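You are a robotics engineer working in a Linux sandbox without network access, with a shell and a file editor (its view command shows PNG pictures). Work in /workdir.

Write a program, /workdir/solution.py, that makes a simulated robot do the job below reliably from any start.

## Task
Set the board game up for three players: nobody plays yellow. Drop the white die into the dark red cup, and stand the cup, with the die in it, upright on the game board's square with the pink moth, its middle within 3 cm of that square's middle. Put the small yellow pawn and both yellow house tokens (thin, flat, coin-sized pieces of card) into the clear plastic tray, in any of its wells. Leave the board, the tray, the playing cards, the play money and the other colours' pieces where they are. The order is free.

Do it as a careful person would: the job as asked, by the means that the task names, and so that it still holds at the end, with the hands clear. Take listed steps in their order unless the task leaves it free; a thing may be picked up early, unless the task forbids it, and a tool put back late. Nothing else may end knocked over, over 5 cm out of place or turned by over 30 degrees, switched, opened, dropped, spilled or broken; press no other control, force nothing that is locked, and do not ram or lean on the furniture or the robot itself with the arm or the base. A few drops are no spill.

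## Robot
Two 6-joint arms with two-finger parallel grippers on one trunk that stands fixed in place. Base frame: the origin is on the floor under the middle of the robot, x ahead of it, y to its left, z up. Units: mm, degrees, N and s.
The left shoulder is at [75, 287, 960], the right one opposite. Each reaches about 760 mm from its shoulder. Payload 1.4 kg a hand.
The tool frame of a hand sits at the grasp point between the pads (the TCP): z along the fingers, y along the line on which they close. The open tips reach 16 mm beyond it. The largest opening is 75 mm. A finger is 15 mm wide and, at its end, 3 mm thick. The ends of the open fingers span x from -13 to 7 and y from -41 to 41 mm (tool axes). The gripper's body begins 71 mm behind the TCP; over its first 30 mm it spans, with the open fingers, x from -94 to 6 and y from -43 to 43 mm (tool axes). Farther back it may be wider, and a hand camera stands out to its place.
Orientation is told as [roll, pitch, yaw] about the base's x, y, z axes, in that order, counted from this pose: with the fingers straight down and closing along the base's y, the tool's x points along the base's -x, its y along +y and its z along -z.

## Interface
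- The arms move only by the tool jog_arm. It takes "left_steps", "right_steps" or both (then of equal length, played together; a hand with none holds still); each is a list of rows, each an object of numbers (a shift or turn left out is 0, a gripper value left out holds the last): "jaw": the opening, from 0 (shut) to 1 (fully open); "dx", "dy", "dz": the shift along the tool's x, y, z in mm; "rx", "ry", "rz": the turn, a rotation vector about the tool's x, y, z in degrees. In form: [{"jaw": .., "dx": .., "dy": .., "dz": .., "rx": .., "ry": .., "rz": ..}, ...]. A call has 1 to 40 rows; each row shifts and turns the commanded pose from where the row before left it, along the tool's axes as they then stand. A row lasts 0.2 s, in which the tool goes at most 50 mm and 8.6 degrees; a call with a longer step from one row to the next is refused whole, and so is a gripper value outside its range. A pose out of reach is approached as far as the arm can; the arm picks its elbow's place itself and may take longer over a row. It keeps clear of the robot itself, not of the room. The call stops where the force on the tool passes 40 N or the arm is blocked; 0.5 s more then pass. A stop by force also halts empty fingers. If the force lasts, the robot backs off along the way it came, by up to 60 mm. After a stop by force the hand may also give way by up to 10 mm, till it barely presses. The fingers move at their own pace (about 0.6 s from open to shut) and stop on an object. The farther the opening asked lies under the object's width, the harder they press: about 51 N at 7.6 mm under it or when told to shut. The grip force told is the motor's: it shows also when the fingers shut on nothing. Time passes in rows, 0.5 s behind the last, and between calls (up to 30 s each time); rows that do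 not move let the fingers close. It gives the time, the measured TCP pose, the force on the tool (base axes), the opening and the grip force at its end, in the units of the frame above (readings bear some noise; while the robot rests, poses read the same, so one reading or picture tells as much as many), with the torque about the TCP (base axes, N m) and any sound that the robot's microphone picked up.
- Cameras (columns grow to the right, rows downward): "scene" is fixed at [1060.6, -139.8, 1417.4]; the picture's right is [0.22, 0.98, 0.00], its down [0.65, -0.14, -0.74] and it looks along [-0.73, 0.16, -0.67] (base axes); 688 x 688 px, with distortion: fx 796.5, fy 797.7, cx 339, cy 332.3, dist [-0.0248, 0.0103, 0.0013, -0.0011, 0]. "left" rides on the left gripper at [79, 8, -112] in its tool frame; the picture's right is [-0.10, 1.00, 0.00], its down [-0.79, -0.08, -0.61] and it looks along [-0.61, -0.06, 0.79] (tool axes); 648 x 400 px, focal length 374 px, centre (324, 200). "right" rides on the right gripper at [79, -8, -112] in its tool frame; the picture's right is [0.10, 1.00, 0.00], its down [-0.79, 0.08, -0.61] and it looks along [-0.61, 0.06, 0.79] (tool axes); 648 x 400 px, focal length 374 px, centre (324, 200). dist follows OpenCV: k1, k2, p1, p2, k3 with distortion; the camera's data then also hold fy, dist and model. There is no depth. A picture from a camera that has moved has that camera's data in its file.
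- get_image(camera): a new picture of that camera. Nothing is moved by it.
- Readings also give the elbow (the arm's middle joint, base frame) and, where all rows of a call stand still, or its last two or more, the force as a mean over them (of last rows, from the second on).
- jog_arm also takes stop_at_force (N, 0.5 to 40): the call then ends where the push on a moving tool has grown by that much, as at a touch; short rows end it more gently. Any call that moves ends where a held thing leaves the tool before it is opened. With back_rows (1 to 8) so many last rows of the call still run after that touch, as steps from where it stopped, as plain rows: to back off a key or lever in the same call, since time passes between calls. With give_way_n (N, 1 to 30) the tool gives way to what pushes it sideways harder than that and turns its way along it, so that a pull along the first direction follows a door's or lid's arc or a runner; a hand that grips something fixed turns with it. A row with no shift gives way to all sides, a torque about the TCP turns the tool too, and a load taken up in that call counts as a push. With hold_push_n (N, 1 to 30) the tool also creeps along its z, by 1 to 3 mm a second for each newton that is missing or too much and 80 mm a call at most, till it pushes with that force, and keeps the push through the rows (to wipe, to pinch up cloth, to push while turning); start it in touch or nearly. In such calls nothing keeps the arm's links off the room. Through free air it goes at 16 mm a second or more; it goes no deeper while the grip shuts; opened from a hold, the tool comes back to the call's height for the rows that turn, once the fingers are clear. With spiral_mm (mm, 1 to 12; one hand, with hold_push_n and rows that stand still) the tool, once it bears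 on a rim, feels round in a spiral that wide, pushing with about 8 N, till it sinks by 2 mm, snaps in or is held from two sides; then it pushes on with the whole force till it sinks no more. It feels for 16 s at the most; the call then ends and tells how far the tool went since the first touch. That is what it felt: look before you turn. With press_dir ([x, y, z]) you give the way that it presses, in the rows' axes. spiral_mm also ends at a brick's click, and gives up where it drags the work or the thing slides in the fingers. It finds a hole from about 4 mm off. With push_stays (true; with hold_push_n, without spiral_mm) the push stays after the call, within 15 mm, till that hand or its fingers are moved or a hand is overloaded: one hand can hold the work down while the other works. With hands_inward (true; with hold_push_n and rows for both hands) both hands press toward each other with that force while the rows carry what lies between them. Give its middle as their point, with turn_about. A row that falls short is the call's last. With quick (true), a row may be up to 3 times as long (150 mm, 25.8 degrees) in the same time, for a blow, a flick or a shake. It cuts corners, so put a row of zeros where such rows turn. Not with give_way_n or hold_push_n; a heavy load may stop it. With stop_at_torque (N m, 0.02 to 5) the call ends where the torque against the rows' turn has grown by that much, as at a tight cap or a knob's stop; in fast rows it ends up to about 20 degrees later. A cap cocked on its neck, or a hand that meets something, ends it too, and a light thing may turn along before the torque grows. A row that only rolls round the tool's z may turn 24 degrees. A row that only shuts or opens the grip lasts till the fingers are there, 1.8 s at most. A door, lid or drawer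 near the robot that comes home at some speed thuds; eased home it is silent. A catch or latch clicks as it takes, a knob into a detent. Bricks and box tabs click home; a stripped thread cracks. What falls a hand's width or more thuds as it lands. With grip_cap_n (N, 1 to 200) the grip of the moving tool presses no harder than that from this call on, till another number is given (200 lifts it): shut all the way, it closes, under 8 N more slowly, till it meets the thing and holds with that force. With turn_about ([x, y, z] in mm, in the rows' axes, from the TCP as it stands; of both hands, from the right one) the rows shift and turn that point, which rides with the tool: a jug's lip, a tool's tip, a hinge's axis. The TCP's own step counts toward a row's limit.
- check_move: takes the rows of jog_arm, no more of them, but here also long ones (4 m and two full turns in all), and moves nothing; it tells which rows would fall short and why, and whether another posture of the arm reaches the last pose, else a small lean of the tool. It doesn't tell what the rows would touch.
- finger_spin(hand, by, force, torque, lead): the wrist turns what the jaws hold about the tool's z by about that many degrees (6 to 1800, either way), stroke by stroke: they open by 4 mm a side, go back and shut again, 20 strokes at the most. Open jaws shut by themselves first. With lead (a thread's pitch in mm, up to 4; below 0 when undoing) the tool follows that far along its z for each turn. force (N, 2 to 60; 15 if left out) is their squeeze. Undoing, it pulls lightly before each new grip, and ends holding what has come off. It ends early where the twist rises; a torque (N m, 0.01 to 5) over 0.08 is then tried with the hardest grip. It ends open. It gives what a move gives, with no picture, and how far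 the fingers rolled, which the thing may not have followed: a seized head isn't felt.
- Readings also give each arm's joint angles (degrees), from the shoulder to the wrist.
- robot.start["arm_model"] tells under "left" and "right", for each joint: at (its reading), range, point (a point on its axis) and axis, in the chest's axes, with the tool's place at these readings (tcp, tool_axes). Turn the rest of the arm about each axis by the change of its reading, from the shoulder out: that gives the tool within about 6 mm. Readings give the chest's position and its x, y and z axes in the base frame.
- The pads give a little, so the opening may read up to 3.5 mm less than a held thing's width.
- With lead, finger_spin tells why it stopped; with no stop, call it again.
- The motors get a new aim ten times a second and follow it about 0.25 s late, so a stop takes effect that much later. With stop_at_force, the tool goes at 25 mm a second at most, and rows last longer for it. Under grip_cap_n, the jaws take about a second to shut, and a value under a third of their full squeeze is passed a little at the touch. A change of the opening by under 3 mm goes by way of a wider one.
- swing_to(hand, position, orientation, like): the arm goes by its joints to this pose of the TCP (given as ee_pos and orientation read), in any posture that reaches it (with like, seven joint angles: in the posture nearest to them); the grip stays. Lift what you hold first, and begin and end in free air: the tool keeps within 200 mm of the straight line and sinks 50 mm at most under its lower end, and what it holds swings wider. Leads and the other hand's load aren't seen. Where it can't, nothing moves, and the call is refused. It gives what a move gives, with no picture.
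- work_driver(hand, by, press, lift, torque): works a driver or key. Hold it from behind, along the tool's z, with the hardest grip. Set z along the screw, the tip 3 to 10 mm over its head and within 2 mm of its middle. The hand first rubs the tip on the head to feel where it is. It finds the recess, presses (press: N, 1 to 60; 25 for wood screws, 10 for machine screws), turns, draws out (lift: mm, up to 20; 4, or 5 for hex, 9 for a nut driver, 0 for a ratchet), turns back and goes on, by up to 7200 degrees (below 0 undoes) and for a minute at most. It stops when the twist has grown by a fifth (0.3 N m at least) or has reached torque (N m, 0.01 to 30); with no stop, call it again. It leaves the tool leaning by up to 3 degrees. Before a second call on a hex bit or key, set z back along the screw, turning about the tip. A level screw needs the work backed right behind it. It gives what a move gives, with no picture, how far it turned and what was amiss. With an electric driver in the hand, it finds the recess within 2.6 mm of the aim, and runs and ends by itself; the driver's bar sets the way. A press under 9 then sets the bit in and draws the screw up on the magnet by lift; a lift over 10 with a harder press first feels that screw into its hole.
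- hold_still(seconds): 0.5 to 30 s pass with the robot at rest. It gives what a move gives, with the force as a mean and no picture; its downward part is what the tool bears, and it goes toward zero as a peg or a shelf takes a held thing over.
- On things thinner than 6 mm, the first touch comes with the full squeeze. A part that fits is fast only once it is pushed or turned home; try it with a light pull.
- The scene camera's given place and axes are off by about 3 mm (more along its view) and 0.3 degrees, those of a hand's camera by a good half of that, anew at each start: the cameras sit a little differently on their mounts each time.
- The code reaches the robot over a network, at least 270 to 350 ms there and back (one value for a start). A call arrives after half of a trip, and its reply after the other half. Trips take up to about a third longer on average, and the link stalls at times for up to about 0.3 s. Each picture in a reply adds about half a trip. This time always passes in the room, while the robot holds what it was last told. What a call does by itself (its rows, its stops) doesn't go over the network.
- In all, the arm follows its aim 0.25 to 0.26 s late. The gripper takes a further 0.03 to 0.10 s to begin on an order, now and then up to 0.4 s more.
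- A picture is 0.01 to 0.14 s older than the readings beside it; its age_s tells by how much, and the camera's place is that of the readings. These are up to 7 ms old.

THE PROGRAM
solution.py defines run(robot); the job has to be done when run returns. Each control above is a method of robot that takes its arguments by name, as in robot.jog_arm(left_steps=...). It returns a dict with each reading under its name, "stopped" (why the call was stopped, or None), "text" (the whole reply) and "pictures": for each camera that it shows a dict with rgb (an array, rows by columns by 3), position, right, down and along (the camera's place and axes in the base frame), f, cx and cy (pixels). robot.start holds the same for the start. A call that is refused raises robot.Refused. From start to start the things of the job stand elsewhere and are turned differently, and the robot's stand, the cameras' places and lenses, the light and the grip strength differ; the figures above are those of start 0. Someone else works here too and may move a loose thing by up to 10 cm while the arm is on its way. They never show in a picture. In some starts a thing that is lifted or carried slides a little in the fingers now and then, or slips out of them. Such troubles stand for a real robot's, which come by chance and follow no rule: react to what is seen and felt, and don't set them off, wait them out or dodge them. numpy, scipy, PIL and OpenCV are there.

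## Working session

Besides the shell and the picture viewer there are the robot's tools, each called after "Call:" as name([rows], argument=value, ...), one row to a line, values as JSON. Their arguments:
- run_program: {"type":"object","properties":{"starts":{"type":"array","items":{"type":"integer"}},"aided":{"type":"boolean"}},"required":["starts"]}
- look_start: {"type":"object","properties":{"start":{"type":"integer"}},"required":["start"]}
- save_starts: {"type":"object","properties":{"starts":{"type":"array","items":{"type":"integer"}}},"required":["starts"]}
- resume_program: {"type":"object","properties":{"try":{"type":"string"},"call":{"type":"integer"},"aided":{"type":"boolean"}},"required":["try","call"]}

Start 0 reads:
clock: 0.0
left_ee_pos: [254.4, 95.5, 1006.9]
left_orientation: [-0.5, 0.2, -0.2]
left_wrist_force: [-0.3, -0.2, 0.4]
left_wrist_torque: [0.01, -0.04, -0.01]
left_width: 75.0
left_grasp_force: 0.1
left_joint angles: [40.4, 9.3, 0.0, 88.4, 82.1, 89.5, 40.2]
left_elbow: [108.9, 262.4, 1220.9]
right_ee_pos: [305.4, -143.7, 1010.0]
right_orientation: [0.2, -1.2, 0.2]
right_wrist_force: [0.5, -0.8, -0.4]
right_wrist_torque: [-0.03, -0.02, 0.01]
right_width: 74.9
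right_grasp_force: 0.0
right_joint angles: [28.6, 11.8, 0.0, 84.6, 82.5, 90.4, 28.4]
right_elbow: [125.4, -266.0, 1218.8]
chest position: [-0.1, -0.1, 960.1]
chest axes: [[1.0, -0.0002, 0.0], [0.0002, 1.0, 0.0], [0.0, 0.0, 1.0]]
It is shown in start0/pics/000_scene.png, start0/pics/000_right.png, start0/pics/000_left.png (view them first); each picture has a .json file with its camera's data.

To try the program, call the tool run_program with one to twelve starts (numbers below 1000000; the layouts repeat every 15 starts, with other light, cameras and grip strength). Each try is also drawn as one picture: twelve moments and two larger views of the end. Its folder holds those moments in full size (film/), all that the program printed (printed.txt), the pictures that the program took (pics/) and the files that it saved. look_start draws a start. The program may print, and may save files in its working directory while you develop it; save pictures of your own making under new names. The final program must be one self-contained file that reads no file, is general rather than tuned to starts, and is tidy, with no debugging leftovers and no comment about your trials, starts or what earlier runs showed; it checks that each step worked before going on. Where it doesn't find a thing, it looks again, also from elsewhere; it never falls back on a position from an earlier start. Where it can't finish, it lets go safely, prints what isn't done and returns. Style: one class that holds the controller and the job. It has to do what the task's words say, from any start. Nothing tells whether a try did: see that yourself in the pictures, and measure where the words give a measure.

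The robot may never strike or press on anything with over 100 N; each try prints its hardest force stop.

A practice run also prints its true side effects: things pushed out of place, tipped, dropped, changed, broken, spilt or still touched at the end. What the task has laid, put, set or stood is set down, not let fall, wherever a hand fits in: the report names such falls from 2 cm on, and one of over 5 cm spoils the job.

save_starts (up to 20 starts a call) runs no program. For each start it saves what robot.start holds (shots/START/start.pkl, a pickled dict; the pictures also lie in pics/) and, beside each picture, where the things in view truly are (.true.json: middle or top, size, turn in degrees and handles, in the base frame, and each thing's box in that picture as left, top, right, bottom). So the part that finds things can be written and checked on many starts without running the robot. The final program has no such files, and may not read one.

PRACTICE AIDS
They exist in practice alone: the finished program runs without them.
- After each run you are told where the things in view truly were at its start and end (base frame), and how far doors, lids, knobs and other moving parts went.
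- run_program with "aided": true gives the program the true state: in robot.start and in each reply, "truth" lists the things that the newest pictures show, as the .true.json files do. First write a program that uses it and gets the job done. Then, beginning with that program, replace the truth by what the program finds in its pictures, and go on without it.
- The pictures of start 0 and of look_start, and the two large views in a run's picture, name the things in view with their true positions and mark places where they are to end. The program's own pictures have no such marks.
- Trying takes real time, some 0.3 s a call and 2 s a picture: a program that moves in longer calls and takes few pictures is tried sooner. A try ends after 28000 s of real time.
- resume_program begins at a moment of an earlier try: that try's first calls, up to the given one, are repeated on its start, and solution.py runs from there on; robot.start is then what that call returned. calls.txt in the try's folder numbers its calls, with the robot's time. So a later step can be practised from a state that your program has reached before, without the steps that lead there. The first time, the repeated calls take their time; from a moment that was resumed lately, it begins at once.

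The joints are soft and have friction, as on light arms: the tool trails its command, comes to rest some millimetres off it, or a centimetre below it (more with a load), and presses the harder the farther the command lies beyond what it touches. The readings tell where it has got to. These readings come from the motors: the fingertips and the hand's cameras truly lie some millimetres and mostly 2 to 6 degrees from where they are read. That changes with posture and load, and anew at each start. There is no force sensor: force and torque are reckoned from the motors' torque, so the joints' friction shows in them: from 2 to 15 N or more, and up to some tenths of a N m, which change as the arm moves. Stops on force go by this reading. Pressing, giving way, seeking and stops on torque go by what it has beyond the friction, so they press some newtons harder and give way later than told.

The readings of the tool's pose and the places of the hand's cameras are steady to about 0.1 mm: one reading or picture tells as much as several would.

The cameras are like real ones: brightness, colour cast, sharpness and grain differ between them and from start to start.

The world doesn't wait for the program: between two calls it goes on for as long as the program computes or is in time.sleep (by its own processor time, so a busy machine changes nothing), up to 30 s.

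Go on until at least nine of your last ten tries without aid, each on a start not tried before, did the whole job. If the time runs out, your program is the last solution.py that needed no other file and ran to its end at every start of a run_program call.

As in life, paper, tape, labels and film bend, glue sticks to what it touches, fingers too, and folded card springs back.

```bash
cd /workdir; ls -laR . | head -50; nproc; free -g; python3 -c "import sys, numpy, scipy, cv2, PIL; print(sys.version, numpy.__version__, scipy.__version__, cv2.__version__, PIL.__version__)"; pip list 2>/dev/null
```

```text
.:
total 16
drwxr-xr-x  4 agent agent 4096 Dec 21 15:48 .
drwxr-xr-x 22 root  root  4096 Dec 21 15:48 ..
drwxr-xr-x  2 agent agent 4096 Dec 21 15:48 pics
drwxr-xr-x  3 agent agent 4096 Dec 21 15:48 start0

./pics:
total 8
drwxr-xr-x 2 agent agent 4096 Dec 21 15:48 .
drwxr-xr-x 4 agent agent 4096 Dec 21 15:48 ..

./start0:
total 12
drwxr-xr-x 3 agent agent 4096 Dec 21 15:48 .
drwxr-xr-x 4 agent agent 4096 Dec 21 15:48 ..
drwxr-xr-x 2 agent agent 4096 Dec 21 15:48 pics

./start0/pics:
total 1200
drwxr-xr-x 2 agent agent   4096 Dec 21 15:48 .
drwxr-xr-x 3 agent agent   4096 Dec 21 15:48 ..
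-rw-r--r-- 1 agent agent    198 Jan  1  1970 000_left.json
-rw-r--r-- 1 agent agent 303512 Jan  1  1970 000_left.png
-rw-r--r-- 1 agent agent    196 Jan  1  1970 000_right.json
-rw-r--r-- 1 agent agent 335681 Jan  1  1970 000_right.png
-rw-r--r-- 1 agent agent    274 Jan  1  1970 000_scene.json
-rw-r--r-- 1 agent agent 563240 Jan  1  1970 000_scene.png
2
               total        used        free      shared  buff/cache   available
Mem:               3           0           3           0           0           3
Swap:              0           0           0
3.13.15 (main, Aug  5 2026, 12:25:43) [GCC 15.3.0] 2.3.5 1.16.1 4.12.0 12.3.0
```

View /workdir/start0/pics/000_scene.png

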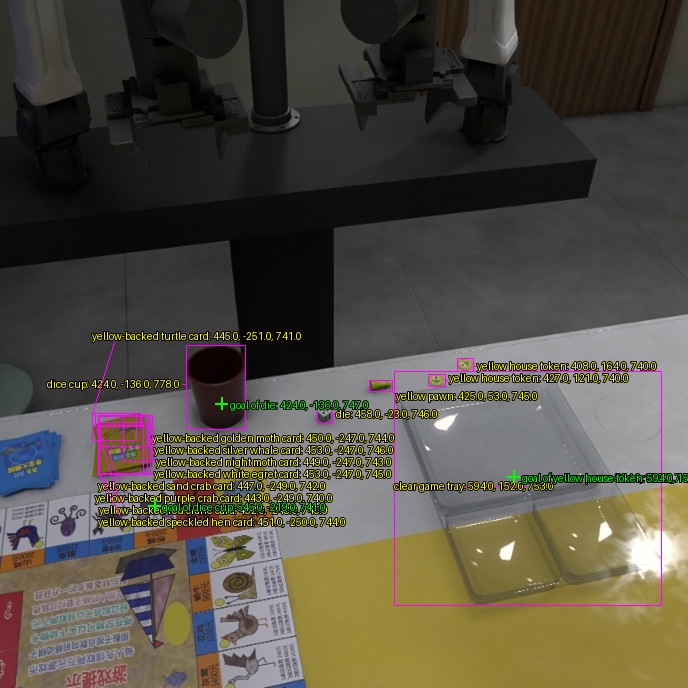

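View /workdir/start0/pics/000_right.png

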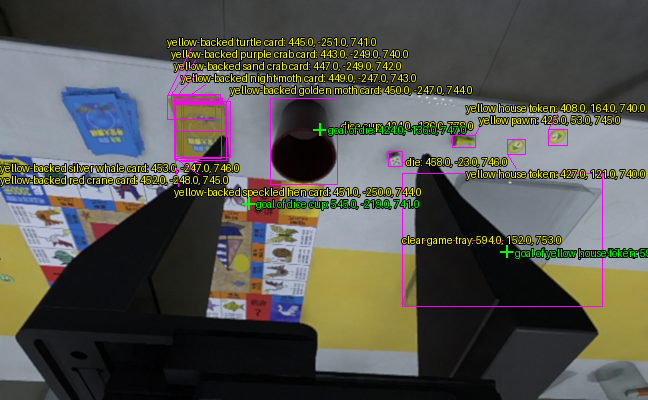

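View /workdir/start0/pics/000_left.png

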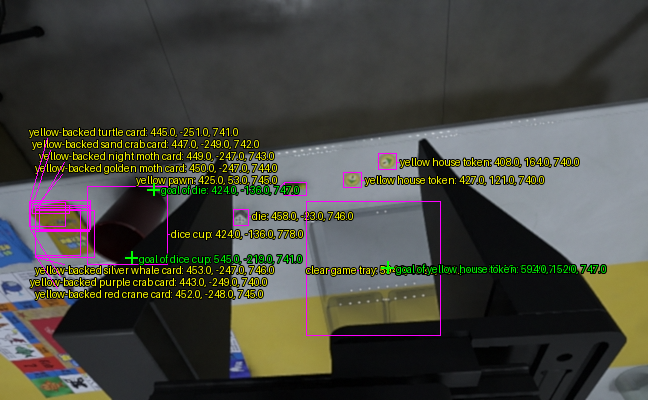

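Call:
save_starts(starts=[0,1,2,3,4,5,6,7,8,9,10,11,12,13,14])

```text
shots/0: start.pkl, pics/000_scene.true.json, pics/000_right.true.json, pics/000_left.true.json
shots/1: start.pkl, pics/000_scene.true.json, pics/000_right.true.json, pics/000_left.true.json
shots/2: start.pkl, pics/000_scene.true.json, pics/000_right.true.json, pics/000_left.true.json
shots/3: start.pkl, pics/000_scene.true.json, pics/000_right.true.json, pics/000_left.true.json
shots/4: start.pkl, pics/000_scene.true.json, pics/000_right.true.json, pics/000_left.true.json
shots/5: start.pkl, pics/000_scene.true.json, pics/000_right.true.json, pics/000_left.true.json
shots/6: start.pkl, pics/000_scene.true.json, pics/000_right.true.json, pics/000_left.true.json
shots/7: start.pkl, pics/000_scene.true.json, pics/000_right.true.json, pics/000_left.true.json
shots/8: start.pkl, pics/000_scene.true.json, pics/000_right.true.json, pics/000_left.true.json
shots/9: start.pkl, pics/000_scene.true.json, pics/000_right.true.json, pics/000_left.true.json
shots/10: start.pkl, pics/000_scene.true.json, pics/000_right.true.json, pics/000_left.true.json
shots/11: start.pkl, pics/000_scene.true.json, pics/000_right.true.json, pics/000_left.true.json
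shots/12: start.pkl, pics/000_scene.true.json, pics/000_right.true.json, pics/000_left.true.json
shots/13: start.pkl, pics/000_scene.true.json, pics/000_right.true.json, pics/000_left.true.json
shots/14: start.pkl, pics/000_scene.true.json, pics/000_right.true.json, pics/000_left.true.json
```

```bash
cd /workdir; cat start0/pics/*.json; echo; ls -R shots | head -40
```

```text
{"position": [176.1, 104.1, 1120.6], "right": [0.1003, 0.9949, -0.0092], "down": [0.7885, -0.0739, 0.6105], "along": [0.6068, -0.0684, -0.7919], "f": 373.9, "cx": 324.0, "cy": 200.0, "age_s": 0.043}{"position": [223.2, -151.7, 1120.0], "right": [-0.1006, 0.995, 0.0019], "down": [0.7731, 0.0771, 0.6296], "along": [0.6263, 0.0647, -0.7769], "f": 373.9, "cx": 324.0, "cy": 200.0, "age_s": 0.027}{"position": [1060.6, -139.8, 1417.4], "right": [0.2156, 0.9765, 0.0], "down": [0.653, -0.1442, -0.7435], "along": [-0.726, 0.1603, -0.6688], "f": 796.5, "cx": 339.0, "cy": 332.3, "fy": 797.7, "dist": [-0.0248, 0.0103, 0.0013, -0.0011, 0], "model": "radial", "age_s": 0.106}
shots:
0
1
10
11
12
13
14
2
3
4
5
6
7
8
9

shots/0:
pics
start.pkl

shots/0/pics:
000_left.json
000_left.png
000_left.true.json
000_right.json
000_right.png
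000_right.true.json
000_scene.json
000_scene.png
000_scene.true.json

shots/1:
pics
start.pkl

shots/1/pics:
000_left.json
000_left.png
000_left.true.json
```

```bash
cd /workdir; cat shots/0/pics/000_scene.true.json; echo; python3 -c "
import pickle
s=pickle.load(open('shots/0/start.pkl','rb'))
for k,v in s.items():
    if k=='pictures':
        for c,p in v.items(): print(c,{a:(b if a!='rgb' else b.shape) for a,b in p.items()})
    else: print(repr(k),':',v)
"
```

```text
{"time_s": 0.0, "things": [{"name": "die", "centre": [458.0, -23.0, 746.0], "size": [13.0, 13.0, 13.0], "yaw": -150.0, "tilt": 0, "foot_top_z": [740.0, 753.0], "box": [317, 405, 332, 423]}, {"name": "dice cup", "centre": [424.0, -136.0, 778.0], "size": [64.0, 62.0, 75.0], "yaw": 129.0, "tilt": 0, "foot_top_z": [740.0, 815.0], "box": [186, 345, 245, 429]}, {"name": "pink moth square", "top": [545.0, -219.0, 741.0], "size": [40.0, 60.0], "yaw": -90.0}, {"name": "yellow pawn", "centre": [425.0, 53.0, 745.0], "size": [13.0, 13.0, 26.0], "yaw": -90.0, "tilt": 96, "foot_top_z": [737.0, 753.0], "box": [369, 380, 392, 391]}, {"name": "clear game tray", "centre": [594.0, 152.0, 753.0], "size": [186.0, 262.0, 26.0], "yaw": 90.0, "tilt": 0, "foot_top_z": [740.0, 766.0], "box": [394, 371, 661, 605]}, {"name": "yellow house token", "centre": [427.0, 121.0, 740.0], "size": [21.0, 21.0, 1.0], "yaw": -105.0, "tilt": 0, "foot_top_z": [740.0, 741.0], "box": [428, 374, 445, 386]}, {"name": "yellow house token", "centre": [408.0, 164.0, 740.0], "size": [21.0, 21.0, 1.0], "yaw": 20.0, "tilt": 0, "foot_top_z": [740.0, 741.0], "box": [457, 358, 473, 371]}, {"name": "yellow-backed golden moth card", "centre": [450.0, -247.0, 744.0], "corners": [[487.0, -270.0, 744.0], [484.0, -220.0, 744.0], [414.0, -223.0, 744.0], [417.0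, -273.0, 744.0]], "top_z": 744.0, "box": [99, 415, 148, 446]}, {"name": "yellow-backed silver whale card", "centre": [453.0, -247.0, 746.0], "corners": [[490.0, -270.0, 746.0], [487.0, -220.0, 746.0], [417.0, -223.0, 746.0], [420.0, -273.0, 746.0]], "top_z": 746.0, "box": [99, 416, 150, 473]}, {"name": "yellow-backed night moth card", "centre": [449.0, -247.0, 743.0], "corners": [[487.0, -268.0, 743.0], [482.0, -218.0, 743.0], [412.0, -225.0, 743.0], [417.0, -275.0, 743.0]], "top_z": 743.0, "box": [123, 415, 152, 461]}, {"name": "yellow-backed white egret card", "centre": [453.0, -247.0, 745.0], "corners": [[490.0, -269.0, 745.0], [487.0, -219.0, 745.0], [417.0, -224.0, 745.0], [420.0, -274.0, 745.0]], "top_z": 745.0, "box": [99, 426, 150, 474]}, {"name": "yellow-backed sand crab card", "centre": [447.0, -249.0, 742.0], "corners": [[484.0, -272.0, 742.0], [481.0, -222.0, 742.0], [411.0, -225.0, 742.0], [414.0, -275.0, 742.0]], "top_z": 742.0, "box": [98, 415, 141, 425]}, {"name": "yellow-backed purple crab card", "centre": [443.0, -249.0, 740.0], "corners": [[482.0, -268.0, 740.0], [475.0, -219.0, 740.0], [405.0, -229.0, 740.0], [412.0, -278.0, 740.0]], "top_z": 740.0, "box": [95, 413, 140, 425]}, {"name": "yellow-backed red crane card", "centre": [452.0, -248.0, 745.0], "corners": [[488.0, -271.0, 745.0], [487.0, -221.0, 745.0], [417.0, -224.0, 745.0], [418.0, -274.0, 745.0]], "top_z": 745.0, "box": [99, 422, 147, 473]}, {"name": "yellow-backed turtle card", "centre": [445.0, -251.0, 741.0], "corners": [[485.0, -268.0, 741.0], [475.0, -219.0, 741.0], [406.0, -233.0, 741.0], [416.0, -282.0, 741.0]], "top_z": 741.0, "box": [92, 413, 136, 440]}, {"name": "yellow-backed speckled hen card", "centre": [451.0, -250.0, 744.0], "corners": [[487.0, -274.0, 744.0], [486.0, -224.0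, 744.0], [416.0, -225.0, 744.0], [417.0, -275.0, 744.0]], "top_z": 744.0, "box": [98, 425, 143, 473]}]}
'stopped' : None
'text' : clock: 0.0
left_ee_pos: [254.4, 95.5, 1006.9]
left_orientation: [-0.5, 0.2, -0.2]
left_wrist_force: [-0.3, -0.2, 0.4]
left_wrist_torque: [0.01, -0.04, -0.01]
left_width: 75.0
left_grasp_force: 0.1
left_joint angles: [40.4, 9.3, 0.0, 88.4, 82.1, 89.5, 40.2]
left_elbow: [108.9, 262.4, 1220.9]
right_ee_pos: [305.4, -143.7, 1010.0]
right_orientation: [0.2, -1.2, 0.2]
right_wrist_force: [0.5, -0.8, -0.4]
right_wrist_torque: [-0.03, -0.02, 0.01]
right_width: 74.9
right_grasp_force: 0.0
right_joint angles: [28.6, 11.8, 0.0, 84.6, 82.5, 90.4, 28.4]
right_elbow: [125.4, -266.0, 1218.8]
chest position: [-0.1, -0.1, 960.1]
chest axes: [[1.0, -0.0002, 0.0], [0.0002, 1.0, 0.0], [0.0, 0.0, 1.0]]
'clock' : 0.0
'left_ee_pos' : [254.4, 95.5, 1006.9]
'left_orientation' : [-0.5, 0.2, -0.2]
'left_wrist_force' : [-0.3, -0.2, 0.4]
'left_wrist_torque' : [0.01, -0.04, -0.01]
'left_width' : 75.0
'left_grasp_force' : 0.1
'left_joint angles' : [40.4, 9.3, 0.0, 88.4, 82.1, 89.5, 40.2]
'left_elbow' : [108.9, 262.4, 1220.9]
'right_ee_pos' : [305.4, -143.7, 1010.0]
'right_orientation' : [0.2, -1.2, 0.2]
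'right_wrist_force' : [0.5, -0.8, -0.4]
'right_wrist_torque' : [-0.03, -0.02, 0.01]
'right_width' : 74.9
'right_grasp_force' : 0.0
'right_joint angles' : [28.6, 11.8, 0.0, 84.6, 82.5, 90.4, 28.4]
'right_elbow' : [125.4, -266.0, 1218.8]
'chest position' : [-0.1, -0.1, 960.1]
'chest axes' : [[1.0, -0.0002, 0.0], [0.0002, 1.0, 0.0], [0.0, 0.0, 1.0]]
scene {'position': array([1060.6, -139.8, 1417.4]), 'right': array([0.2156, 0.9765, 0.    ]), 'down': array([ 0.653 , -0.1442, -0.7435]), 'along': array([-0.726 ,  0.1603, -0.6688]), 'f': 796.5, 'cx': 339.0, 'cy': 332.3, 'fy': 797.7, 'dist': array([-0.0248,  0.0103,  0.0013, -0.0011,  0.    ]), 'model': 'radial', 'age_s': 0.106, 'rgb': (688, 688, 3)}
right {'position': array([ 223.2, -151.7, 1120. ]), 'right': array([-0.1006,  0.995 ,  0.0019]), 'down': array([0.7731, 0.0771, 0.6296]), 'along': array([ 0.6263,  0.0647, -0.7769]), 'f': 373.9, 'cx': 324.0, 'cy': 200.0, 'age_s': 0.027, 'rgb': (400, 648, 3)}
left {'position': array([ 176.1,  104.1, 1120.6]), 'right': array([ 0.1003,  0.9949, -0.0092]), 'down': array([ 0.7885, -0.0739,  0.6105]), 'along': array([ 0.6068, -0.0684, -0.7919]), 'f': 373.9, 'cx': 324.0, 'cy': 200.0, 'age_s': 0.043, 'rgb': (400, 648, 3)}
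'arm_model' : {'left': {'at': [40.39, 9.31, 0.0, 88.44, 82.09, 89.51, 40.22], 'range': [[-148.0, 173.0], [-88.0, 118.0], [0.0, 0.0], [2.0, 175.0], [-88.0, 88.0], [2.0, 178.0], [-118.0, 118.0]], 'point': [[60.0, 300.0, -40.9], [75.2, 287.0, 0.0], [75.2, 287.0, 0.0], [107.8, 259.3, 260.5], [298.8, 96.8, 286.9], [329.1, 71.1, 213.1], [298.9, 96.4, 177.6]], 'axis': [[0.0, 0.0, -1.0], [0.6479, 0.7617, 0.0], [0.0, 0.0, 0.0], [0.6479, 0.7617, 0.0], [0.6479, 0.7617, 0.0], [0.7617, -0.6479, 0.0028], [0.0035, 0.0084, 1.0]], 'slides': [False, False, False, False, False, False, False], 'tcp': [254.4, 95.4, 46.8], 'tool_axes': [[-1.0, 0.0029, 0.0035], [0.0028, 1.0, -0.0084], [-0.0035, -0.0084, -1.0]]}, 'right': {'at': [28.61, 11.76, 0.0, 84.57, 82.48, 90.38, 28.43], 'range': [[-148.0, 173.0], [-88.0, 118.0], [0.0, 0.0], [2.0, 175.0], [-88.0, 88.0], [2.0, 178.0], [-118.0, 118.0]], 'point': [[60.0, -300.0, -40.9], [77.5, -290.4, 0.0], [77.5, -290.4, 0.0], [124.8, -264.6, 258.5], [344.4, -144.9, 291.1], [380.4, -125.3, 217.9], [346.5, -144.0, 181.8]], 'axis': [[0.0, 0.0, 1.0], [-0.4788, 0.8779, 0.0], [0.0, 0.0, 0.0], [-0.4788, 0.8779, 0.0], [-0.4788, 0.8779, 0.0], [-0.8777, -0.4787, -0.0208], [0.0214, 0.0041, -0.9998]], 'slides': [False, False, False, False, False, False, False], 'tcp': [305.3, -143.6, 49.9], 'tool_axes': [[-0.9998, -0.003, -0.0214], [-0.0031, 1.0, 0.0041], [0.0214, 0.0041, -0.9998]]}}
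```

```bash
cd /workdir; mkdir -p v; python3 -c "
import cv2, numpy as np
for g in range(4):
    ims=[cv2.imread(f'shots/{i}/pics/000_scene.png') if i<15 else np.zeros((688,688,3),np.uint8) for i in range(4*g,4*g+4)]
    for k,im in enumerate(ims): cv2.putText(im,str(4*g+k),(10,30),0,1,(0,255,0),2)
    cv2.imwrite(f'v/sc{g}.png',np.vstack([np.hstack(ims[:2]),np.hstack(ims[2:])]))
"
```

```text
(no output)
```

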